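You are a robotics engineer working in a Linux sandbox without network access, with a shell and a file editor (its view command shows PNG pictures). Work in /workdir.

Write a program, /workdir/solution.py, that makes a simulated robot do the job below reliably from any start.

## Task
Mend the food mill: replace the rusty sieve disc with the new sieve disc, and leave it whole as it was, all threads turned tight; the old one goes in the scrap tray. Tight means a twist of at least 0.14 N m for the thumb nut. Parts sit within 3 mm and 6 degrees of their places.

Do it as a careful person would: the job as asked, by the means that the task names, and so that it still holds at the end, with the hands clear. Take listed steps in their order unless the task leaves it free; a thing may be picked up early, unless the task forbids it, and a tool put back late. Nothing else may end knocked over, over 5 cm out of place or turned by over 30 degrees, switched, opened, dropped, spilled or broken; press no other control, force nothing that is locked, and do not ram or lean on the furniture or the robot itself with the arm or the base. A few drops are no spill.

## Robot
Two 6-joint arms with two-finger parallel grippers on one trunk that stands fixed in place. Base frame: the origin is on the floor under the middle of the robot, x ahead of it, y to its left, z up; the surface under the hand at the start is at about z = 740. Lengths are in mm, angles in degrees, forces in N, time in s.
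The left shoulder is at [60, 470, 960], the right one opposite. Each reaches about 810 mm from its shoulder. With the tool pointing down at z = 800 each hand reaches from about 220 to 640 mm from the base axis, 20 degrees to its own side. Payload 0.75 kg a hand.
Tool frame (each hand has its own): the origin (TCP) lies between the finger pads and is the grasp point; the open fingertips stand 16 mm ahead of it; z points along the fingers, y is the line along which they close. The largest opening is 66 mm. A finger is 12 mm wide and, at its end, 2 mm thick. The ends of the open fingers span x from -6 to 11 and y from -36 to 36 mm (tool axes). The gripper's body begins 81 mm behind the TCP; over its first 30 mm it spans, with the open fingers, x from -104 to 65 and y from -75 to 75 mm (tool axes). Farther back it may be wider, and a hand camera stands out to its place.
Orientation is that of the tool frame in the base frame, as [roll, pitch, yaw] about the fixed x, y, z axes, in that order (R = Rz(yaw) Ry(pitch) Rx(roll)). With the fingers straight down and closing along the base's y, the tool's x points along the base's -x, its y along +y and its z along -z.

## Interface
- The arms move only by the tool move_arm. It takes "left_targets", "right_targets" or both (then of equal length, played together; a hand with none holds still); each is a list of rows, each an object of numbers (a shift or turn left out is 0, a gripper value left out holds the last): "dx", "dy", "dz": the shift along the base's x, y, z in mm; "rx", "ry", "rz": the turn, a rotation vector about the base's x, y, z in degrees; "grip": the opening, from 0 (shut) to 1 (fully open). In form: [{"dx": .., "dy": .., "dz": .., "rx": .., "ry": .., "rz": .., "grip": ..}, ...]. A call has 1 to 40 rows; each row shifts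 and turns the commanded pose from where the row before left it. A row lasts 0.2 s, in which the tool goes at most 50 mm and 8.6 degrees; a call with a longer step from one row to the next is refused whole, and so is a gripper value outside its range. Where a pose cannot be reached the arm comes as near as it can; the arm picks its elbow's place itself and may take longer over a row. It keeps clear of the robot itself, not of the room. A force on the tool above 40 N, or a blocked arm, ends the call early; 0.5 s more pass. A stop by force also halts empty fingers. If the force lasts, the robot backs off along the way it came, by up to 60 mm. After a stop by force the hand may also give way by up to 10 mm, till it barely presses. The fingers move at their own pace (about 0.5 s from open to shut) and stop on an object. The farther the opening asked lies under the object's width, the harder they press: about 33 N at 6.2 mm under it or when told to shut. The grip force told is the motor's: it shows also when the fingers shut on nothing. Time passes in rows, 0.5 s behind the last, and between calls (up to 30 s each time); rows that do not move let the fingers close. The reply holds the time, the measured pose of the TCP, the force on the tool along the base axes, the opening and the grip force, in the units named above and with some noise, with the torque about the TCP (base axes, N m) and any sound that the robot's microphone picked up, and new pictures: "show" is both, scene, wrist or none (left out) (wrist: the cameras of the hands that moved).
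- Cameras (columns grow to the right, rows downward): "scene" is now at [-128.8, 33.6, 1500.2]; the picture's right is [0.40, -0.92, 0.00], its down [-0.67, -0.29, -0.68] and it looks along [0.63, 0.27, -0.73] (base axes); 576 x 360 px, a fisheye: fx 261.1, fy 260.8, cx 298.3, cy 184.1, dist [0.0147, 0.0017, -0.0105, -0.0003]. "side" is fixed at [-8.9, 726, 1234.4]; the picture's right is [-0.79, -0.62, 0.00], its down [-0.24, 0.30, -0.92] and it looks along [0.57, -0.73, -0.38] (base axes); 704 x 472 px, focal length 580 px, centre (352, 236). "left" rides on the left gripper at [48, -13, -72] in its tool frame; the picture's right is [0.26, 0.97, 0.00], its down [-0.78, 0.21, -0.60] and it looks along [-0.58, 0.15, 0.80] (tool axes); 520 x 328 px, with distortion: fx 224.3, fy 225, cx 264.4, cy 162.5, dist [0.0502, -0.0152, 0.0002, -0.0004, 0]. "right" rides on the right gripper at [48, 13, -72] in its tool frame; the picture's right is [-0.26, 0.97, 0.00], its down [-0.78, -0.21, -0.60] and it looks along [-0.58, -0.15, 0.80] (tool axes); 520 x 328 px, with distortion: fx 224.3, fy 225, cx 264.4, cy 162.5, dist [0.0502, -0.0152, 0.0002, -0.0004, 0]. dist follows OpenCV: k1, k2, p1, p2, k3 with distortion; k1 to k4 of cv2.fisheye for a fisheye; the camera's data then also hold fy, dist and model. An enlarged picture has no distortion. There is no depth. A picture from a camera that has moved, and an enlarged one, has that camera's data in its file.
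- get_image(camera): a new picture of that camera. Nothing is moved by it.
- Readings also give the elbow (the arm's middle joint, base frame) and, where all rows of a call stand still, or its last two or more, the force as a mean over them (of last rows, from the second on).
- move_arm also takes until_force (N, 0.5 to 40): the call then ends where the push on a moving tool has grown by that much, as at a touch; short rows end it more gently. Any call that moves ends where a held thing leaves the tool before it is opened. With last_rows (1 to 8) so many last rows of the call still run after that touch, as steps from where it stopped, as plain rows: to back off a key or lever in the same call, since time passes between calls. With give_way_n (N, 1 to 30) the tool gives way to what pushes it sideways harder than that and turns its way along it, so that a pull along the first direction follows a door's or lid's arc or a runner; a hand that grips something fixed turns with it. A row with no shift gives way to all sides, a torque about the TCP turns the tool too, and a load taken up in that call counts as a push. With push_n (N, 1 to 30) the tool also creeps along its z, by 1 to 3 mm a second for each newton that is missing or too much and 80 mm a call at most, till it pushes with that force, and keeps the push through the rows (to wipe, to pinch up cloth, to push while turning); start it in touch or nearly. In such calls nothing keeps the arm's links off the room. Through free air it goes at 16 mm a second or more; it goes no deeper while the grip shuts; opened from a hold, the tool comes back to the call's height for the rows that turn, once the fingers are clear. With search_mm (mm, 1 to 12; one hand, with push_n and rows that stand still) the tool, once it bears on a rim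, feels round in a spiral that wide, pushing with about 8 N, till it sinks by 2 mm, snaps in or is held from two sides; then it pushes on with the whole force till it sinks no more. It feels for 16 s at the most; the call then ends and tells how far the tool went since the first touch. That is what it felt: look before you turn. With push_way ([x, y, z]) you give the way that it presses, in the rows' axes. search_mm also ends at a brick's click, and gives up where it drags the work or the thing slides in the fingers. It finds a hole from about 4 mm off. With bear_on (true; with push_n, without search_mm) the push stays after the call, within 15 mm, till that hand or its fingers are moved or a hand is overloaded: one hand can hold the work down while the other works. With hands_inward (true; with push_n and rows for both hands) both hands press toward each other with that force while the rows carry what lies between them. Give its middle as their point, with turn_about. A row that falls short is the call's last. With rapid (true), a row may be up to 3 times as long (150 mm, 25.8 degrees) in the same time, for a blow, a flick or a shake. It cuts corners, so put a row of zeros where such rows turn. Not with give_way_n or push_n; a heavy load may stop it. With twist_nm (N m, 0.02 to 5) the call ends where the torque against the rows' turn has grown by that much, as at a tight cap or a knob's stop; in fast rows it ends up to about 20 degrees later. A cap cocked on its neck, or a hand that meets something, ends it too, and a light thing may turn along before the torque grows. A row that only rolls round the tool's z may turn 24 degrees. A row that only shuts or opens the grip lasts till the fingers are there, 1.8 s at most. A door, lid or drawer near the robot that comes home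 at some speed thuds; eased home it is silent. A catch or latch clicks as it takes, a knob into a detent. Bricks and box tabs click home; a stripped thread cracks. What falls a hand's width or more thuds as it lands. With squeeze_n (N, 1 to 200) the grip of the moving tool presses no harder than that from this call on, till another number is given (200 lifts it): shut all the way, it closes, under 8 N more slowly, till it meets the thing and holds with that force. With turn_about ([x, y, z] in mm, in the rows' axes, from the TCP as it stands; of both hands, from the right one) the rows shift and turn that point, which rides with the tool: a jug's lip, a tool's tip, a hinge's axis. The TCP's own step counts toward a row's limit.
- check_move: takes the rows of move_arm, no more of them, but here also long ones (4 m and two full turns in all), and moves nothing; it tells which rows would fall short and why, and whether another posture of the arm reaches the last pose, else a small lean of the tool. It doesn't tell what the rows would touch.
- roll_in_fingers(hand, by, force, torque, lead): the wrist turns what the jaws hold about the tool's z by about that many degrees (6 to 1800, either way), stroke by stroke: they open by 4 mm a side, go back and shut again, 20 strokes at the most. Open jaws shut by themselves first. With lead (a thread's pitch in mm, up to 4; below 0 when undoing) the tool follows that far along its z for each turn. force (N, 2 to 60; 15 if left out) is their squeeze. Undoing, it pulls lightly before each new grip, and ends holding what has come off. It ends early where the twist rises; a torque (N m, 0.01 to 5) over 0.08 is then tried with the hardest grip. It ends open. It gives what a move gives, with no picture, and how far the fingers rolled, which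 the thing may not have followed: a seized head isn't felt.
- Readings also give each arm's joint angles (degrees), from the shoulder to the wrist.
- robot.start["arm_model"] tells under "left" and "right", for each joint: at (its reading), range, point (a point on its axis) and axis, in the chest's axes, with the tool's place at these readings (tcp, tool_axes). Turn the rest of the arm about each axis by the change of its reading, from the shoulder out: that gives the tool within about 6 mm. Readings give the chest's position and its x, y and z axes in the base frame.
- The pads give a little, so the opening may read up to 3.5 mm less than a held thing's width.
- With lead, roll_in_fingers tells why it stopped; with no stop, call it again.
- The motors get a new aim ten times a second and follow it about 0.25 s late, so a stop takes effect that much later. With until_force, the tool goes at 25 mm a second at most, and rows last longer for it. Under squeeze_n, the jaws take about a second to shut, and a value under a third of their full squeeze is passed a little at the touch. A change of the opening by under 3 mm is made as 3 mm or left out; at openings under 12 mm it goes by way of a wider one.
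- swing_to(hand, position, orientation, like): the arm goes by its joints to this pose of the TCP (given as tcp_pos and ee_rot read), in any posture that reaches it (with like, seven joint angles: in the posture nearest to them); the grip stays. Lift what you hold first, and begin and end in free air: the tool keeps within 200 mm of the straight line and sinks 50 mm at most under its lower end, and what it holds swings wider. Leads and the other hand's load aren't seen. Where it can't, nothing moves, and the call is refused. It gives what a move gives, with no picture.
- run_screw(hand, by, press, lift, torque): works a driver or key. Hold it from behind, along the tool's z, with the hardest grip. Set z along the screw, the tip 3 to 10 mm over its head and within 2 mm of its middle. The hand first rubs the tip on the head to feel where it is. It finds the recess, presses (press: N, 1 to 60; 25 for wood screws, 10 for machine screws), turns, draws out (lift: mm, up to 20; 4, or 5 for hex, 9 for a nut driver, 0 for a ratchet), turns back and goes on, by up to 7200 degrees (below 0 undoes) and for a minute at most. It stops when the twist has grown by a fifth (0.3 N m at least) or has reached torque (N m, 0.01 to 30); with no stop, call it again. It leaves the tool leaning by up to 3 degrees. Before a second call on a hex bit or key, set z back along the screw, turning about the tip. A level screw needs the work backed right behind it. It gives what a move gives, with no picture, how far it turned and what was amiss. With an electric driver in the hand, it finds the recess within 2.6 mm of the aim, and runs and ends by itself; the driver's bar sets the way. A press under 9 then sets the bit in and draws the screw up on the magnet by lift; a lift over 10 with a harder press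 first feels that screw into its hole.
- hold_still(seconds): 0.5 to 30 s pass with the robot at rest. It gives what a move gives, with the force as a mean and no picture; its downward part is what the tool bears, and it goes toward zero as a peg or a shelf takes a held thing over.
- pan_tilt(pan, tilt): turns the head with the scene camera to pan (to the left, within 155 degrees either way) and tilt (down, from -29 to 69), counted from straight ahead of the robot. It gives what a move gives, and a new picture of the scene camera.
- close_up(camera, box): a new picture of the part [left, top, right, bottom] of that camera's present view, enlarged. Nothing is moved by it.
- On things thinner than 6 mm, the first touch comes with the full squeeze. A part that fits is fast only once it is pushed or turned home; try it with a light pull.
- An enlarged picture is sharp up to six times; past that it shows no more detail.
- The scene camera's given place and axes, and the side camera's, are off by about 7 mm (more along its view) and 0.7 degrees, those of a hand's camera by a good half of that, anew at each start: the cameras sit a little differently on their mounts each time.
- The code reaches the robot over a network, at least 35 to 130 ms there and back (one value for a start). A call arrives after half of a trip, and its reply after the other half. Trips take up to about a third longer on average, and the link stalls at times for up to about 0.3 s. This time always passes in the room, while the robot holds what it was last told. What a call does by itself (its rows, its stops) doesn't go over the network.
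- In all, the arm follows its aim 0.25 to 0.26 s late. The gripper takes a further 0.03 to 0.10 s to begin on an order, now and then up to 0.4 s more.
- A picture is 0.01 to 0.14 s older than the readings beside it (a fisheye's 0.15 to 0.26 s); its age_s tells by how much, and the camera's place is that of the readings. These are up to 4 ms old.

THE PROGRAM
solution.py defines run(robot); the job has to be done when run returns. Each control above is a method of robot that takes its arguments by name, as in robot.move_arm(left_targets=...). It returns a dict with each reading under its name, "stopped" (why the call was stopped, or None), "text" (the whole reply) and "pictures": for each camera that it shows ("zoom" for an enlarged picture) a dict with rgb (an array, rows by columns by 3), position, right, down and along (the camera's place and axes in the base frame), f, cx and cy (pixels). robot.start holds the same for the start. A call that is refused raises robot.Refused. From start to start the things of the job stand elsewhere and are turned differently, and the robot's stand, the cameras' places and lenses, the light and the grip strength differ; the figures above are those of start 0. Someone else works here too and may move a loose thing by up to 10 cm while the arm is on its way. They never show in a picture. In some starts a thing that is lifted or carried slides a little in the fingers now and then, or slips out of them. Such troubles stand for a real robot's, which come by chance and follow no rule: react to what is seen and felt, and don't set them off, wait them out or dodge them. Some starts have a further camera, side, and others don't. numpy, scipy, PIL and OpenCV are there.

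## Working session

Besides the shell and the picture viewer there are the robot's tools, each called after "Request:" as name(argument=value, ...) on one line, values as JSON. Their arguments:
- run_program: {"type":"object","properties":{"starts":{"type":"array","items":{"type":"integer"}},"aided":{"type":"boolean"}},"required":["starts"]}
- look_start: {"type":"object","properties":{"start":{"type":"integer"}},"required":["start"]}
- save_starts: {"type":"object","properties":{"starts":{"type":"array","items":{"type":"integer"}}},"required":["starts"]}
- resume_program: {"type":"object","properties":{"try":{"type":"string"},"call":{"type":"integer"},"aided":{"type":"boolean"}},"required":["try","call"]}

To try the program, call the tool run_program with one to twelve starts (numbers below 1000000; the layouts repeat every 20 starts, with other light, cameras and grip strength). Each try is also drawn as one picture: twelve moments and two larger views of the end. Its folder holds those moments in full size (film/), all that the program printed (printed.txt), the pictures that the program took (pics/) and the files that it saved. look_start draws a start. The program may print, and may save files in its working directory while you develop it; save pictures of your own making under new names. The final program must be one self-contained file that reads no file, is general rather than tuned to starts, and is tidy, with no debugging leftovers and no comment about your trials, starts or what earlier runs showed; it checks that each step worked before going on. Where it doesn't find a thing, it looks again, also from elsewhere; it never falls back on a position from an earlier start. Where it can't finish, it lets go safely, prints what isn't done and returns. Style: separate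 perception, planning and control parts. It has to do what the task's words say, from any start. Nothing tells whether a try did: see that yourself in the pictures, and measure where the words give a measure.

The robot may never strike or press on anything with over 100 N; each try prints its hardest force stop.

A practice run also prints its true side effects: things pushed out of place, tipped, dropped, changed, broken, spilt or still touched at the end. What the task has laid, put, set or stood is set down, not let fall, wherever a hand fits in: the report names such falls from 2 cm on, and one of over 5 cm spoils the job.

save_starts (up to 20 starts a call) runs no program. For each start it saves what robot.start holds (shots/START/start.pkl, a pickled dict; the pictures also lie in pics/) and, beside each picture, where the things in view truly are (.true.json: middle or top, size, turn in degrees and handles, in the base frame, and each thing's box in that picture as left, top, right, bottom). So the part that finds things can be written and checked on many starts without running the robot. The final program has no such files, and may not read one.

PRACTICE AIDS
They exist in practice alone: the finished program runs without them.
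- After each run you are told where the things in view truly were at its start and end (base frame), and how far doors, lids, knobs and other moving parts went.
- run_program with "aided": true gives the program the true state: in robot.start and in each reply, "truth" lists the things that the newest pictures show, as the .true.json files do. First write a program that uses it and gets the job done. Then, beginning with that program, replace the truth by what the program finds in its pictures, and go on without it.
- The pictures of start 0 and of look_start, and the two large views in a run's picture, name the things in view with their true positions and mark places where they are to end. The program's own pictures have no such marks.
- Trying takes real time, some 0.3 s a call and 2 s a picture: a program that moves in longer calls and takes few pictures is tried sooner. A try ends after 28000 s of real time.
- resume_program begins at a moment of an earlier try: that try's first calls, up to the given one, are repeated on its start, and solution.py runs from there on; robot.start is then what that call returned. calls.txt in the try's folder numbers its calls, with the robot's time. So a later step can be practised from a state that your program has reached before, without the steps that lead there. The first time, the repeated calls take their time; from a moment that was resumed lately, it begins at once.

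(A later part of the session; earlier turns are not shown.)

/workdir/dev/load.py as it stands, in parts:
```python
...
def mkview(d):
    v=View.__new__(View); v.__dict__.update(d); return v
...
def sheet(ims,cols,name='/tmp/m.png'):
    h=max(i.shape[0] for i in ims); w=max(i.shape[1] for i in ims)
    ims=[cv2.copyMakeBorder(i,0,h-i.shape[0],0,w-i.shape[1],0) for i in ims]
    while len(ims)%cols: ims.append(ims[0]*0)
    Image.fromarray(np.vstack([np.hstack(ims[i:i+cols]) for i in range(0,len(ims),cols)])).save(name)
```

```bash
cd /workdir && ls -la . src dev runs && cat env.sh && cat src/a_geom.py
```

```text
.:
total 64
drwxr-xr-x  8 agent agent  4096 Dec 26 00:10 .
drwxr-xr-x 22 root  root   4096 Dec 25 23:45 ..
drwxr-xr-x  2 agent agent  4096 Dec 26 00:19 dev
-rw-r--r--  1 agent agent    43 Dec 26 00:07 env.sh
drwxr-xr-x  2 agent agent  4096 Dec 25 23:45 pics
drwxr-xr-x  9 agent agent  4096 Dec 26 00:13 runs
drwxr-xr-x 22 agent agent  4096 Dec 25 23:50 shots
-rw-r--r--  1 agent agent 23563 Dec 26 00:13 solution.py
drwxr-xr-x  2 agent agent  4096 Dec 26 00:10 src
drwxr-xr-x  3 agent agent  4096 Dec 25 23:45 start0
-rw-r--r--  1 agent agent   635 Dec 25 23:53 tab.py

dev:
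total 30028
drwxr-xr-x 2 agent agent     4096 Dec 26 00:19 .
drwxr-xr-x 8 agent agent     4096 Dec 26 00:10 ..
-rw-r--r-- 1 agent agent     2707 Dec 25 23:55 base0.py
-rw-r--r-- 1 agent agent     3470 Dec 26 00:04 cal0.py
-rw-r--r-- 1 agent agent      901 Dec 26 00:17 cal_s0.pkl
-rw-r--r-- 1 agent agent      672 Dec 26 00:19 cal_s0.py
-rw-r--r-- 1 agent agent     3163 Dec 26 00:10 exp1.py
-rw-r--r-- 1 agent agent      987 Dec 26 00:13 exp2.py
-rw-r--r-- 1 agent agent      163 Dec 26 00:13 hdr.py
-rw-r--r-- 1 agent agent     1061 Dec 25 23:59 kin0.py
-rw-r--r-- 1 agent agent      660 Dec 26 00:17 load.py
-rw-r--r-- 1 agent agent      333 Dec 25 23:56 mont.py
-rw-r--r-- 1 agent agent  9196459 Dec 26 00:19 mv0.pkl
-rw-r--r-- 1 agent agent 21496968 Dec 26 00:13 views0.pkl

runs:
total 36
drwxr-xr-x 9 agent agent 4096 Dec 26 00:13 .
drwxr-xr-x 8 agent agent 4096 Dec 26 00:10 ..
drwxr-xr-x 4 agent agent 4096 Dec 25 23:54 002_start0
drwxr-xr-x 4 agent agent 4096 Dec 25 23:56 003_start0
drwxr-xr-x 4 agent agent 4096 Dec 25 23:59 004_start0
drwxr-xr-x 4 agent agent 4096 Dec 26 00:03 005_start0
drwxr-xr-x 4 agent agent 4096 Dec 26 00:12 006_start0
drwxr-xr-x 4 agent agent 4096 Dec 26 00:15 007_start0
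drwxr-xr-x 4 agent agent 4096 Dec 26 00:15 007_start1

src:
total 40
drwxr-xr-x 2 agent agent  4096 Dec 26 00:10 .
drwxr-xr-x 8 agent agent  4096 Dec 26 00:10 ..
-rw-r--r-- 1 agent agent  8871 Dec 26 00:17 a_geom.py
-rw-r--r-- 1 agent agent 10088 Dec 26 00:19 b_view.py
-rw-r--r-- 1 agent agent  6253 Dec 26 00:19 e_arm.py
export PYTHONPATH=$PYTHONPATH:/workdir/dev
import cv2
import numpy as np
from scipy.spatial.transform import Rotation

# =============================================================================
# Geometry. Lengths in mm, angles in degrees, poses are 4 x 4 matrices.
# =============================================================================

BENCH = 740.0                       # height of the bench top
UP = np.array([0.0, 0.0, 1.0])


class Trouble(Exception):
    """A step that could not be done."""


def turn(vector):
    """Rotation matrix of a rotation vector."""
    return cv2.Rodrigues(np.radians(np.asarray(vector, float)))[0]


def turn_of(matrix):
    """Rotation vector of a rotation matrix."""
    return np.degrees(Rotation.from_matrix(matrix).as_rotvec())


def pose(position=(0, 0, 0), rotation=None):
    result = np.eye(4)
    result[:3, 3] = position
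    if rotation is not None:
        result[:3, :3] = rotation
    return result


def upright(x, y, z, yaw=0.0):
    return pose((x, y, z), turn((0, 0, yaw)))


def inverse(t):
    return pose(-t[:3, :3].T @ t[:3, 3], t[:3, :3].T)


def carry(t, points):
    """Points moved by a pose."""
    return np.asarray(points, float) @ t[:3, :3].T + t[:3, 3]


def shifted(t, shift):
    return pose(t[:3, 3] + shift, t[:3, :3])


def raised(t, height):
    return shifted(t, height * UP)


def difference(start, end):
    """Shift and rotation vector, in base axes, from one pose to another."""
    return np.r_[end[:3, 3] - start[:3, 3], turn_of(end[:3, :3] @ start[:3, :3].T)]


def displaced(t, step):
    return pose(t[:3, 3] + step[:3], turn(step[3:]) @ t[:3, :3])


def yaw_of(t):
    return np.degrees(np.arctan2(t[1, 0], t[0, 0]))


def lean_of(t):
    return np.degrees(np.arccos(np.clip(t[2, 2], -1, 1)))


def wrap(angle, period=360.0):
    return (angle + period / 2) % period - period / 2


def heading(azimuth):
    return np.array([np.cos(np.radians(azimuth)), np.sin(np.radians(azimuth)), 0.0])


def azimuth_of(vector):
    return np.degrees(np.arctan2(vector[1], vector[0]))


def unit(vectors):
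    return vectors / np.maximum(np.linalg.norm(vectors, axis=-1, keepdims=True), 1e-9)


def hand_axes(azimuth, tilt, roll=0.0):
    """Tool axes with the fingers leaning from straight down toward an azimuth.

    Without roll the hand's camera hangs on the lower side, looking that way.
    """
    return (turn((0, 0, azimuth)) @ turn((0, -tilt, 0)) @ np.diag([-1.0, 1.0, -1.0])
            @ turn((0, 0, roll)))


def picture_pose(picture):
    axes = np.array([picture["right"], picture["down"], picture["along"]], float).T
    return pose(picture["position"], Rotation.from_matrix(axes).as_matrix())


def cross_matrix(v):
    """For rows of vectors, the matrices that take the cross product with them."""
    return np.cross(v[:, None, :], -np.eye(3))


class Chain:
    """Kinematics of one arm: as the motors read it, and as calibrated."""

    JOINTS = [0, 1, 3, 4, 5, 6]
    # Calibration: joint zeros (6), base shift (3) and tilt (2), camera shift and turn (6).
    SPREAD = np.array([1.5, 1.5, 1.5, 3, 3, 3, 3, 3, 10, 1, 1, 3, 3, 3, 0.3, 0.3, 0.3])

    def __init__(self, start, side):
        model = start["arm_model"][side]
        chest = pose(start["chest position"],
                     Rotation.from_matrix(np.array(start["chest axes"]).T).as_matrix())
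        self.at = np.array(model["at"])[self.JOINTS]
        self.limits = np.array(model["range"])[self.JOINTS]
        self.points = carry(chest, np.array(model["point"])[self.JOINTS])
        self.axes = unit(np.array(model["axis"])[self.JOINTS] @ chest[:3, :3].T)
        axes = Rotation.from_matrix(np.array(model["tool_axes"]).T).as_matrix()
        self.home = chest @ pose(model["tcp"], axes)
        self.shoulder = self.points[1]
        self.errors = np.zeros(len(self.SPREAD))
        self.read_mount = inverse(self.home) @ picture_pose(start["pictures"][side])
        self.camera_bias = np.zeros(3)      # of the pictures' positions against the readings

    def forward(self, q):
        """Tool pose, joint points and joint axes as the motors read them."""
        t = np.eye(4)
        points, axes = np.empty((6, 3)), np.empty((6, 3))
        for i in range(6):
            points[i] = t[:3, :3] @ self.points[i] + t[:3, 3]
            axes[i] = t[:3, :3] @ self.axes[i]
            r = turn(self.axes[i] * (q[i] - self.at[i]))
            t = t @ pose(self.points[i] - r @ self.points[i], r)
        return t @ self.home, points, axes

    def read_pose(self, q):
        return self.forward(q)[0]

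    def jacobian(self, q):
        """The read tool pose, and its shift and turn for a degree of each joint."""
        tool, points, axes = self.forward(q)
        return tool, np.vstack([np.radians(np.cross(axes, tool[:3, 3] - points)).T, axes.T])

    def fused(self, q, read):
        """Joint readings sharpened by the reading of the tool's pose."""
        tool, jacobian = self.jacobian(q)
        weight = np.array([0.1, 0.1, 0.1, 0.07, 0.07, 0.07]) ** -2
        normal = jacobian.T @ (weight[:, None] * jacobian) + np.eye(6) / 0.05 ** 2
        return q + np.linalg.solve(normal, jacobian.T @ (weight * difference(tool, read)))

    def read_joints(self, target, q):
        """Joint readings near q that go with a read tool pose, or None."""
        q = np.array(q, float)
        for _ in range(25):
            tool, jacobian = self.jacobian(q)
            error = difference(tool, target)
            if np.abs(error).max() < 2e-3:
                return q
            step = np.linalg.solve(jacobian.T @ jacobian + 1e-4 * np.eye(6), jacobian.T @ error)
            q += step * min(1.0, 25 / np.abs(step).max())
        return None

    def base(self, errors):
        tilt = turn((errors[9], errors[10], 0))
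        return pose(self.points[0] - tilt @ self.points[0] + errors[6:9], tilt)

    def true_pose(self, q, errors=None):
        errors = self.errors if errors is None else errors
        return self.base(errors) @ self.read_pose(q + errors[:6])

    def true_joints(self, target, q):
        """Joint readings near q at which the tool truly stands at the target, or None."""
        q = self.read_joints(inverse(self.base(self.errors)) @ target, q + self.errors[:6])
        return None if q is None else q - self.errors[:6]

    def mount(self, errors=None):
        """The camera's true pose in the tool frame."""
        errors = self.errors if errors is None else errors
        return self.read_mount @ pose(errors[11:14], turn(errors[14:17]))

    def true_camera(self, q, read_camera, errors=None):
        """Where the camera truly was for a picture taken at about these joint readings."""
        read_tool = shifted(read_camera, -self.camera_bias) @ inverse(self.read_mount)
        return self.true_pose(q, errors) @ inverse(self.read_pose(q)) @ read_tool @ self.mount(errors)

    def learn_read_mount(self, views):
        """Averages how the pictures' poses sit against the readings."""
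        tools = [self.read_pose(view.q) for view in views]
        terms = np.vstack([np.c_[tool[:3, :3], np.eye(3)] for tool in tools])
        gaps = np.concatenate([view.read_pose[:3, 3] - tool[:3, 3] for view, tool in zip(views, tools)])
        offsets = np.linalg.lstsq(terms, gaps, rcond=None)[0]
        axes = Rotation.from_matrix([tool[:3, :3].T @ view.read_pose[:3, :3]
                                     for view, tool in zip(views, tools)]).mean()
        self.read_mount, self.camera_bias = pose(offsets[:3], axes.as_matrix()), offsets[3:]

    def posture(self, target):
        """Elbow-up joint readings for a true tool pose, or None where it is out of reach."""
        wrist = carry(target, (0, 0, -200)) - self.shoulder
        span = np.linalg.norm(wrist)
        if not 200 < span < 604:
            return None
        bend = 2 * np.degrees(np.arccos(span / 606))
        rise = np.degrees(np.arcsin(wrist[2] / span))
        swing = self.axes[0][2] * azimuth_of(wrist)
        q = np.array([swing, 78.7 - rise - bend / 2, bend + 11.3, 0.0, 45.0, 0.0])
        tool, _, axes = self.forward(q)
        forearm, fingers = axes[3], target[:3, 2]
        if forearm @ (tool[:3, 3] - self.shoulder) < 0:
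            forearm = -forearm
        hinge = unit(np.cross(forearm, fingers))
        q[3] = np.degrees(np.arctan2(np.cross(axes[4], hinge) @ axes[3], axes[4] @ hinge))
        q[4] = np.degrees(np.arccos(np.clip(forearm @ fingers, -1, 1)))
        tool, _, axes = self.forward(q)
        q[5] = turn_of(target[:3, :3] @ tool[:3, :3].T) @ axes[5]
        return self.true_joints(target, q)

    def room(self, q):
        """Degrees left to the nearest joint limit or stretched-out posture."""
        if q is None:
            return -1.0
        return min((q - self.limits[:, 0]).min(), (self.limits[:, 1] - q).min(),
                   q[2] - 22, q[4] - 12, 100 - abs(q[3]))
```

```bash
cd /workdir && cat src/b_view.py src/e_arm.py dev/hdr.py dev/load.py
```

```text
# =============================================================================
# Perception: pictures and the calibration of the arms on the bench's grain
# =============================================================================

class View:
    """A picture with its lens and its pose (x right, y down, z along)."""

    def __init__(self, picture):
        self.rgb = np.asarray(picture["rgb"])
        self.height, self.width = self.rgb.shape[:2]
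        self.focal = np.array([picture["f"], picture.get("fy", picture["f"])], float)
        self.centre = np.array([picture["cx"], picture["cy"]], float) - 0.5
        self.model = picture.get("model")
        self.dist = np.asarray(picture.get("dist", np.zeros(5)), float)
        self.pose = self.read_pose = picture_pose(picture)
        self.side = self.q = self.hand = self.opening = None

    @property
    def eye(self):
        return self.pose[:3, 3]

    def project(self, points):
        """Pixels of points; those far off the line of sight land outside the picture."""
        local = carry(inverse(self.pose), points)
        depth = local[..., 2]
        ahead = depth > 0.4 * np.linalg.norm(local, axis=-1)
        flat = local[..., :2] / np.where(ahead, depth, 1.0)[..., None]
        r2 = (flat ** 2).sum(-1)
        k = self.dist
        if self.model == "fisheye":
            r = np.sqrt(r2) + 1e-9
            a = np.arctan(r)
            gain = a * (1 + k[0] * a ** 2 + k[1] * a ** 4 + k[2] * a ** 6 + k[3] * a ** 8) / r
            flat = flat * gain[..., None]
        elif k.any():
            x, y = flat[..., 0], flat[..., 1]
            gain = 1 + k[0] * r2 + k[1] * r2 ** 2 + k[4] * r2 ** 3
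            flat = np.stack([x * gain + 2 * k[2] * x * y + k[3] * (r2 + 2 * x * x),
                             y * gain + 2 * k[3] * x * y + k[2] * (r2 + 2 * y * y)], -1)
        return np.where(ahead[..., None], flat * self.focal + self.centre, -1e4)

    def inside(self, pixels, margin=0):
        return ((pixels >= margin) & (pixels <= np.array([self.width, self.height]) - 1 - margin)).all(-1)

    def scale(self, points):
        """Pixels per mm at these points."""
        return self.focal[0] / np.maximum((points - self.eye) @ self.pose[:3, 2], 1.0)


def sample(image, pixels, smooth=True):
    """The image's values at an array of pixels with two leading axes."""
    pixels = pixels.astype(np.float32)
    return cv2.remap(image, pixels[..., 0], pixels[..., 1],
                     cv2.INTER_LINEAR if smooth else cv2.INTER_NEAREST)


def wood_mask(rgb):
    hsv = cv2.cvtColor(cv2.GaussianBlur(rgb, (0, 0), 0.8).astype(np.float32) / 255, cv2.COLOR_RGB2HSV)
    return (hsv[..., 0] > 18) & (hsv[..., 0] < 55) & (hsv[..., 1] > 0.2) & (hsv[..., 2] > 0.2)


class Grain:
    """The bench's grain in one view, laid flat on a grid."""

    STEP = 1.5
    XS, YS = np.arange(180, 800, STEP), np.arange(-720, 720, STEP)
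    GRID = np.stack([*np.meshgrid(XS, YS), np.full((len(YS), len(XS)), BENCH)], -1)
    HALF = 16

    def __init__(self, view):
        self.pose = view.pose
        wood = cv2.morphologyEx(wood_mask(view.rgb).astype(np.uint8), cv2.MORPH_CLOSE, np.ones((3, 3)))
        wood = cv2.erode(wood, np.ones((7, 7), np.uint8), borderValue=0)
        pixels = view.project(self.GRID)
        slant = np.linalg.norm(self.GRID - view.eye, axis=-1) / (view.eye[2] - BENCH)
        pixels[np.sqrt(slant) / view.scale(self.GRID) > 3.0] = -99
        self.mask = sample(wood, pixels, smooth=False).astype(np.float32)
        grey = sample(np.log(view.rgb.astype(np.float32).mean(2) + 10), pixels) * self.mask
        fine, coarse = (cv2.GaussianBlur(grey, (0, 0), s) / (cv2.GaussianBlur(self.mask, (0, 0), s) + 1e-6)
                        for s in (0.9, 4))
        self.detail = (fine - coarse) * self.mask
        self.whole = cv2.blur(self.mask, (2 * self.HALF + 1,) * 2) > 0.97

    def matches(self, other, reach):
        """Patches seen in both: their rays in either camera and a 2 x 2 weight."""
        half, rim, rows = self.HALF, self.HALF + reach, []
        both = (self.whole & other.whole)[rim:-rim:22, rim:-rim:22]
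        for i, j in np.argwhere(both) * 22 + rim:
            score = cv2.matchTemplate(other.detail[i - rim:i + rim + 1, j - rim:j + rim + 1],
                                      self.detail[i - half:i + half + 1, j - half:j + half + 1],
                                      cv2.TM_CCOEFF_NORMED)
            _, peak, _, (x, y) = cv2.minMaxLoc(score)
            if peak < 0.6 or min(x, y) < 1 or max(x, y) > 2 * reach - 1:
                continue
            n = score[y - 1:y + 2, x - 1:x + 2]
            skew = (n[0, 2] + n[2, 0] - n[2, 2] - n[0, 0]) / 4
            bend = np.array([[2 * peak - n[1, 2] - n[1, 0], skew], [skew, 2 * peak - n[2, 1] - n[0, 1]]])
            sharpness, ways = np.linalg.eigh(bend)
            if sharpness[0] < 0.005:
                continue
            fine = np.linalg.solve(bend, [(n[1, 2] - n[1, 0]) / 2, (n[2, 1] - n[0, 1]) / 2])
            if np.abs(fine).max() < 1.2:
                shift = np.r_[(np.array([x, y]) - reach + fine) * self.STEP, 0]
                rows.append(np.r_[self.GRID[i, j], self.GRID[i, j] + shift,
                                  (ways * np.sqrt(sharpness / 0.2)).T.ravel()])
        if len(rows) < 8:
            return np.empty((0, 10))
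        rows = np.array(rows)
        _, agree = cv2.findHomography(rows[:, 0:2].copy(), rows[:, 3:5].copy(), cv2.RANSAC, 2.0)
        if agree is None or agree.sum() < 8:
            return np.empty((0, 10))
        rows = rows[agree[:, 0] > 0]
        return np.c_[carry(inverse(self.pose), rows[:, 0:3]), carry(inverse(other.pose), rows[:, 3:6]),
                     rows[:, 6:]]


def match_views(views, reach):
    """Grain matches of each view with those that overlap it most, led by both views' indices."""
    grains = [Grain(view) for view in views]
    cover = np.array([grain.whole[::8, ::8].ravel() for grain in grains], np.float32)
    overlap = cover @ cover.T
    np.fill_diagonal(overlap, 0)
    sides = np.array([view.side for view in views])
    pairs = set()
    for i, view in enumerate(views):
        for group, count in ((sides == view.side, 6), (sides != view.side, 2)):
            best = np.argsort(-overlap[i] * group)[:count]
            pairs |= {(min(i, j), max(i, j)) for j in best if group[j] and overlap[i, j] > 40}
    found = [(pair, grains[pair[0]].matches(grains[pair[1]], reach)) for pair in sorted(pairs)]
    return np.vstack([np.empty((0, 12))] + [np.c_[np.tile(pair, (len(m), 1)), m] for pair, m in found])


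def grain_equations(matches, cameras, scale):
    """Normal equations of the grain matches for a shift and turn of each camera, and the gaps."""
    spots, slopes, heights = [], [], 0
    index = matches[:, :2].astype(int)
    for column, rays in ((0, matches[:, 2:5]), (1, matches[:, 5:8])):
        t = cameras[index[:, column]]
        rays = np.einsum("nij,nj->ni", t[:, :3, :3], rays)
        height = t[:, 2, 3] - BENCH
        rays *= (-height / rays[:, 2])[:, None]
        flatten = np.concatenate([np.tile(np.eye(2), (len(rays), 1, 1)),
                                  -rays[:, :2, None] / rays[:, 2:, None]], 2)
        spots.append(t[:, :2, 3] + rays[:, :2])
        slopes.append(np.concatenate([flatten, -np.radians(flatten @ cross_matrix(rays))], 2))
        heights = heights + height
    weights = matches[:, 8:].reshape(-1, 2, 2) * (600 / heights)[:, None, None]
    gaps = np.einsum("nij,nj->ni", weights, spots[0] - spots[1])
    slopes = weights @ np.concatenate([slopes[0], -slopes[1]], 2)
    trust = 0.3 / (scale ** 2 + (gaps ** 2).sum(1))
    normal, pull = np.zeros((6 * len(cameras),) * 2), np.zeros(6 * len(cameras))
    for pair in np.unique(index, axis=0):
        rows = (index == pair).all(1)
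        columns = (6 * pair[:, None] + np.arange(6)).ravel()
        normal[np.ix_(columns, columns)] += np.einsum("n,nij,nik->jk", trust[rows], slopes[rows], slopes[rows])
        pull[columns] += np.einsum("n,nij,ni->j", trust[rows], slopes[rows], gaps[rows])
    return normal, pull, gaps


def calibrate(chains, views):
    """Fits both arms' errors so that all hand pictures agree about the bench's grain.

    Gives the typical disagreement that is left, in mm.
    """
    sides = list(chains)
    for side in sides:
        chains[side].learn_read_mount([view for view in views if view.side == side])
    spread = np.tile(Chain.SPREAD, (2, 1))
    spread[0, [0, 6, 7]] = 1e-3         # the first arm fixes where the frame lies on the bench
    count = spread.size
    spread = np.r_[spread.ravel(), np.tile([0.15, 0.15, 0.15, 0.04, 0.04, 0.04], len(views))]

    def cameras(x):
        errors = dict(zip(sides, x[:count].reshape(2, -1)))
        return np.array([displaced(chains[v.side].true_camera(v.q, v.read_pose, errors[v.side]), noise)
                         for v, noise in zip(views, x[count:].reshape(-1, 6))])

    x = np.r_[np.concatenate([chains[side].errors for side in sides]), np.zeros(6 * len(views))]
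    for reach, scale in ((28, 3.0), (12, 1.0), (4, 0.4)):
        for view, camera in zip(views, cameras(x)):
            view.pose = camera
        matches = match_views(views, reach)
        if len(matches) < 200:
            return np.inf
        here = cameras(x)
        effects = [np.concatenate([difference(*pair) for pair in zip(here, cameras(x + 0.01 * e))]) / 0.01
                   for e in np.eye(len(x))[:count]]
        effects = np.c_[np.array(effects).T, np.eye(6 * len(views))]
        for _ in range(5):
            normal, pull, gaps = grain_equations(matches, cameras(x), scale)
            x = x - np.linalg.solve(effects.T @ normal @ effects + np.diag(spread ** -2),
                                    effects.T @ pull + x / spread ** 2)
    for side, errors in zip(sides, x[:count].reshape(2, -1)):
        chains[side].errors = errors
    x[count:] = 0
    for view, camera in zip(views, cameras(x)):
        view.pose = camera
    return np.median(np.abs(grain_equations(matches, cameras(x), scale)[2]))


# =============================================================================
# Control: the arms
# =============================================================================

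OPEN = 66.0                         # the gripper's largest opening


class Arm:
    """Drives one arm to true poses, making up for the friction in its joints."""

    FRICTION = np.array([0.09, 0.9, 0.18, 0.06, 0.08, 0.06])    # how far a joint trails its aim
    NOISE = np.array([0.02, 0.03, 0.04, 0.08, 0.08, 0.1])      # errors not worth a move

    def __init__(self, robot, side):
        self.robot, self.side = robot, side
        self.chain = Chain(robot.start, side)
        self.take(robot.start)
        self.aim = self.q.copy()            # the joints of the commanded pose
        self.trail = np.zeros(6)            # the part of aim - q that friction accounts for

    def take(self, reply):
        """Takes the readings from a reply."""
        side = self.side
        self.reply = reply
        self.opening = reply[side + "_width"]
        self.force = np.array(reply[side + "_force"])
        read = pose(reply[side + "_tcp_pos"],
                    Rotation.from_euler("xyz", reply[side + "_ee_rot"], degrees=True).as_matrix())
        self.q = self.chain.fused(np.array(reply[side + "_joint angles"])[Chain.JOINTS], read)
        return reply

    @property
    def tool(self):
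        return self.chain.true_pose(self.q)

    @property
    def camera(self):
        return self.tool @ self.chain.mount()

    def send(self, rows, **options):
        return self.take(self.robot.move_arm(**{self.side + "_targets": rows}, **options))

    def rows_to(self, aim):
        """Rows that bring the commanded pose to these joints."""
        step = difference(self.chain.read_pose(self.aim), self.chain.read_pose(aim))
        count = int(max(np.linalg.norm(step[:3]) / 48, np.linalg.norm(step[3:]) / 8.4)) + 1
        self.aim = aim
        return [dict(zip(("dx", "dy", "dz", "rx", "ry", "rz"), map(float, step / count)))] * count

    def follow(self, path, **options):
        """Moves through a list of joint readings; False if the robot stopped on the way."""
        sag = self.aim - self.q - self.trail
        rows, last = [], self.q
        for q in path:
            moving = np.abs(q - last) > self.NOISE / len(path)
            trail = np.where(moving, np.sign(q - last) * self.FRICTION, self.trail)
            if not rows and len(path) > 1:
                rows += self.rows_to(last + sag + trail)
            rows += self.rows_to(q + sag + trail)
            self.trail, last = trail, q
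        rows += [{}] * 2
        for first in range(0, len(rows), 40):
            if self.send(rows[first:first + 40], **options)["stopped"]:
                self.forget()
                return False
        return True

    def forget(self):
        """After the robot has set its aim by itself."""
        self.aim, self.trail = self.q.copy(), np.zeros(6)

    def relax(self):
        """Takes the strain off the joints, so that they don't creep."""
        rows = self.rows_to(self.aim - self.trail)
        self.trail = np.zeros(6)
        self.send(rows)

    def line(self, target, step):
        """Joint readings along the straight way to a true pose."""
        start, path, q = self.tool, [], self.q
        way = difference(start, target)
        count = int(max(np.linalg.norm(way[:3]) / step, np.linalg.norm(way[3:]) / min(7, step / 2))) + 1
        for i in range(1, count + 1):
            q = self.chain.true_joints(displaced(start, way * i / count), q)
            if q is None:
                raise Trouble(f"the {self.side} arm can't reach its goal")
            path.append(q)
        return path

    def sweep(self, goal):
        """Joint readings along the even way to a posture."""
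        steps = np.abs(goal - self.q) / (3.5, 3.5, 4, 7, 7, 7.5)
        count = int(steps.max()) + 1
        return [self.q + (goal - self.q) * i / count for i in range(1, count + 1)]

    def settle(self, target, within=0.4, tries=8):
        """Corrects the pose until it is on the target; gives the distance left."""
        for attempt in range(tries + 1):
            error = difference(self.tool, target)
            left = max(np.linalg.norm(error[:3]), 1.5 * np.linalg.norm(error[3:]))
            if left < within or attempt == tries:
                break
            self.follow(self.line(target, 20))
        return left

    def slide(self, target, step=25.0, within=0.4):
        """Goes straight to a true pose."""
        self.follow(self.line(target, step))
        return self.settle(target, within)

    def grip(self, opening, squeeze=200):
        self.send([{"grip": float(np.clip(opening / OPEN, 0, 1))}], squeeze_n=squeeze)
        return self.opening

    def look(self, points=None, margin=0.0):
        """A picture from the hand's camera, enlarged round the points if there are any."""
        if points is None:
            reply = self.robot.get_image(camera=self.side)
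            view = View(reply["pictures"][self.side])
        else:
            lens = View(self.robot.start["pictures"][self.side])
            lens.pose = self.camera
            reply = self.robot.close_up(camera=self.side, box=box_round(lens, points, margin))
            view = View(reply["pictures"]["zoom"])
        view.side, view.q, view.opening = self.side, self.q, self.opening
        view.pose = self.chain.true_camera(self.q, view.read_pose)
        view.hand = view.pose @ inverse(self.chain.mount())
        return view


def box_round(lens, points, margin):
    """The part of a camera's view that holds the points, with a margin in mm."""
    points = np.asarray(points, float).reshape(-1, 3)
    pixels = lens.project(points) + 0.5
    seen = pixels[:, 0] > -5e3
    size = np.array([lens.width, lens.height], float)
    if not seen.any():
        return [0.0, 0.0, *size.tolist()]
    rim = margin * lens.scale(points[seen]).max()
    low = np.clip(pixels[seen].min(0) - rim, 0, size)
    high = np.clip(pixels[seen].max(0) + rim, 0, size)
    half = np.maximum((high - low) / 2, size / 12)
    middle = np.clip((low + high) / 2, half, size - half)
    return np.r_[middle - half, middle + half].round(1).tolist()

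import pickle
from PIL import Image
np.set_printoptions(precision=2,suppress=True,linewidth=200)
LOG=open('log.txt','w')
def P(*a): print(*a,file=LOG,flush=True)
import pickle,glob,time
for f in sorted(glob.glob('/workdir/src/*.py')): exec(open(f).read())
from PIL import Image
np.set_printoptions(precision=2,suppress=True,linewidth=200)
def mkview(d):
    v=View.__new__(View); v.__dict__.update(d); return v
def start(s): return pickle.load(open(f'/workdir/shots/{s%20}/start.pkl','rb'))
def sheet(ims,cols,name='/tmp/m.png'):
    h=max(i.shape[0] for i in ims); w=max(i.shape[1] for i in ims)
    ims=[cv2.copyMakeBorder(i,0,h-i.shape[0],0,w-i.shape[1],0) for i in ims]
    while len(ims)%cols: ims.append(ims[0]*0)
    Image.fromarray(np.vstack([np.hstack(ims[i:i+cols]) for i in range(0,len(ims),cols)])).save(name)
```

```bash
cd /workdir && cat dev/exp1.py; echo ------; cat dev/exp2.py; echo -----; cat dev/cal_s0.py; echo ----; cat dev/mont.py
```

```text
import pickle
from PIL import Image
np.set_printoptions(precision=2,suppress=True,linewidth=200)
LOG=open('log.txt','w')
def P(*a): print(*a,file=LOG,flush=True)
def looking(arm, point, azimuth, elevation, distance, rolls=range(-180,180,10), offset=(0,-14)):
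    """tool poses whose camera looks at the point"""
    out=[]
    d=heading(azimuth)*np.cos(np.radians(elevation))-UP*np.sin(np.radians(elevation))
    for roll in rolls:
        R=hand_axes(azimuth,90-elevation,roll)@turn((-offset[1]*-1,0,0))
        cam=pose(np.array(point)-d*distance,R)
        T=cam@inverse(arm.mount); q=arm.chain.posture(T)
        if arm.chain.room(q)>8: out.append((lean_of(T@np.diag([1,-1,-1,1.])),T,q))
    return sorted(out,key=lambda o:o[0])
def cal_poses(side):
    sg=1 if side=='left' else -1
    az=-sg*40
    out=[]
    for x,y,z,a,t,r in [(330,380,1000,0,0,0),(400,430,930,-60,20,-70),(300,330,920,60,22,110),(430,300,1040,0,25,130),
                      (380,200,1000,40,25,100),(300,160,1060,-100,15,-10),(400,80,1010,20,15,0),(330,30,1000,0,25,-130),
                      (420,150,1060,-50,25,-160),(400,280,950,-100,28,-130),(440,380,960,0,25,140),(290,250,1080,170,20,-170)]:
        out.append(pose((x,sg*y,z),hand_axes(az-sg*a,t,-sg*r)))
    return out
def run(robot):
    arms={s:Arm(robot,s) for s in('right','left')}
    views=[]
    L,R=arms['left'],arms['right']
    for a,sg in((L,1),(R,-1)):
        a.take(L.reply)
        a.follow(a.sweep(a.chain.posture(pose((300,sg*450,1050),hand_axes(0,0)))))
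    for a,sg in((L,1),(R,-1)):
        for T in cal_poses(a.side):
            q=a.chain.posture(T); P(a.side,q,a.chain.room(q))
            if a.chain.room(q)<3: continue
            a.follow(a.sweep(q)); P('   err',difference(a.tool,T)); a.relax(); views.append(a.look())
        a.follow(a.sweep(a.chain.posture(pose((300,sg*450,1050),hand_axes(0,0)))))
    e=calibrate({s:a.chain for s,a in arms.items()},views)
    P('cal',e,R.chain.errors,L.chain.errors)
    P([k for k in robot.get_image(camera='right')])
    # tracking test
    T=pose((400,-330,880),hand_axes(40,22))
    R.follow(R.sweep(R.chain.posture(T)))
    rng=np.random.default_rng(0)
    for k in range(14):
        if k: T=shifted(T,rng.normal(size=3)*(1 if k<6 else 5) if k<10 else np.array([0,0,60*(-1)**k]))
        for i in range(8):
            R.follow(R.line(T,10)); e=difference(R.tool,T); P(k,i,e)
            if np.linalg.norm(e[:3])<.3 and np.linalg.norm(e[3:])<.25: break
        R.relax(); P('  relaxed',difference(R.tool,T))
    mv=[]
    R.slide(pose((400,-300,1030),hand_axes(40,22)),within=5)
    c=np.array([467,-83,850.])
    for az,el,dist in [(40,50,300),(0,55,290),(-30,65,280),(80,50,300),(110,62,280),(40,70,270),(40,85,260),(70,35,330),(15,35,330)]:
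        o=looking(R,c,az,el,dist)
        if not o: P('no',az,el); continue
        _,T,q=o[0]; P(az,el,T[:3,3],q)
        if T[2,3]<935: continue
        R.follow(R.sweep(q)); R.relax()
        mv.append(R.look([c+[0,0,-20]],110)); mv.append(R.look([c+[0,0,25]],45))
    pickle.dump(([v.__dict__ for v in views],[v.__dict__ for v in mv],{s:a.chain.errors for s,a in arms.items()}),open('views.pkl','wb'))
------
def run(robot):
    R=Arm(robot,'right'); out=[]
    R.aim=R.chain.read_joints(pose(R.tool[:3,3],hand_axes(0,0)),R.q)
    for T in (pose((400,-330,880),hand_axes(40,22)),pose((450,-100,1000),hand_axes(40,22))):
        R.follow(R.sweep(R.chain.posture(raised(T,1000-T[2,3]))))
        R.follow(R.sweep(R.chain.posture(T))); R.relax()
        a0=R.aim.copy(); amp=np.array([.6,1.8,1.2,1.2,1.2,1.2])
        seq=np.r_[np.arange(0,11),np.arange(9,-11,-1),np.arange(-9,11),np.arange(9,-1,-1)]/10
        rec=[]
        for s in seq:
            R.send(R.rows_to(a0+amp*s)); q1=R.q.copy(); R.take(robot.hold_still(seconds=1)); rec.append((amp*s,q1-a0,R.q-a0))
        rec2=[]
        for s in (1,-1,0,1,0):
            R.send(R.rows_to(a0+amp*s)); rec2.append((R.reply['clock'],amp*s,R.q-a0))
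            for i in range(5): R.take(robot.hold_still(seconds=.5 if i<3 else 3)); rec2.append((R.reply['clock'],amp*s,R.q-a0))
        out.append((rec,rec2))
    pickle.dump(out,open('o.pkl','wb'))
-----
CAL={'right': ([-0.0, -0.3683, -0.2225, 1.6074, 0.2551, -1.9753, 0.0, -0.0, 0.8026, 0.0511, 0.568, 2.0494, 3.7747, -3.0443, -0.2844, -0.0421, -0.0831], [[-0.256907, -0.775395, -0.576855, 48.321307], [0.966436, -0.206152, -0.153305, 12.824022], [-4.8e-05, -0.596879, 0.802331, -72.586691], [0.0, 0.0, 0.0, 1.0]], [0.29, 0.712, 0.502]), 'left': ([-0.0645, -0.3632, -0.1523, -1.2063, 2.0706, 0.9842, -1.2409, 0.7121, -0.037, 0.1948, 0.4348, 2.8217, -1.6393, 0.7499, 0.4229, -0.0782, -0.1025], [[0.255118, -0.775732, -0.577196, 48.321918], [0.96691, 0.204636, 0.152346, -12.799177], [-6.5e-05, -0.596963, 0.802269, -72.325825], [0.0, 0.0, 0.0, 1.0]], [-0.247, 0.846, 0.249])}
----
import sys
from PIL import Image
out=sys.argv[1]; cols=int(sys.argv[2]); fs=sys.argv[3:]
ims=[Image.open(f).convert('RGB') for f in fs]
w=max(i.width for i in ims); h=max(i.height for i in ims)
rows=(len(ims)+cols-1)//cols
M=Image.new('RGB',(w*cols,h*rows))
for k,i in enumerate(ims): M.paste(i,((k%cols)*w,(k//cols)*h))
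M.save(out)
```

```bash
cd /workdir && . env.sh && python -c "
from load import *
mv=[mkview(d) if isinstance(d,dict) else d for d in pickle.load(open('dev/mv0.pkl','rb'))]
sheet([v.rgb for v in mv[:12]],3)
"
```

```text
(no output)
```

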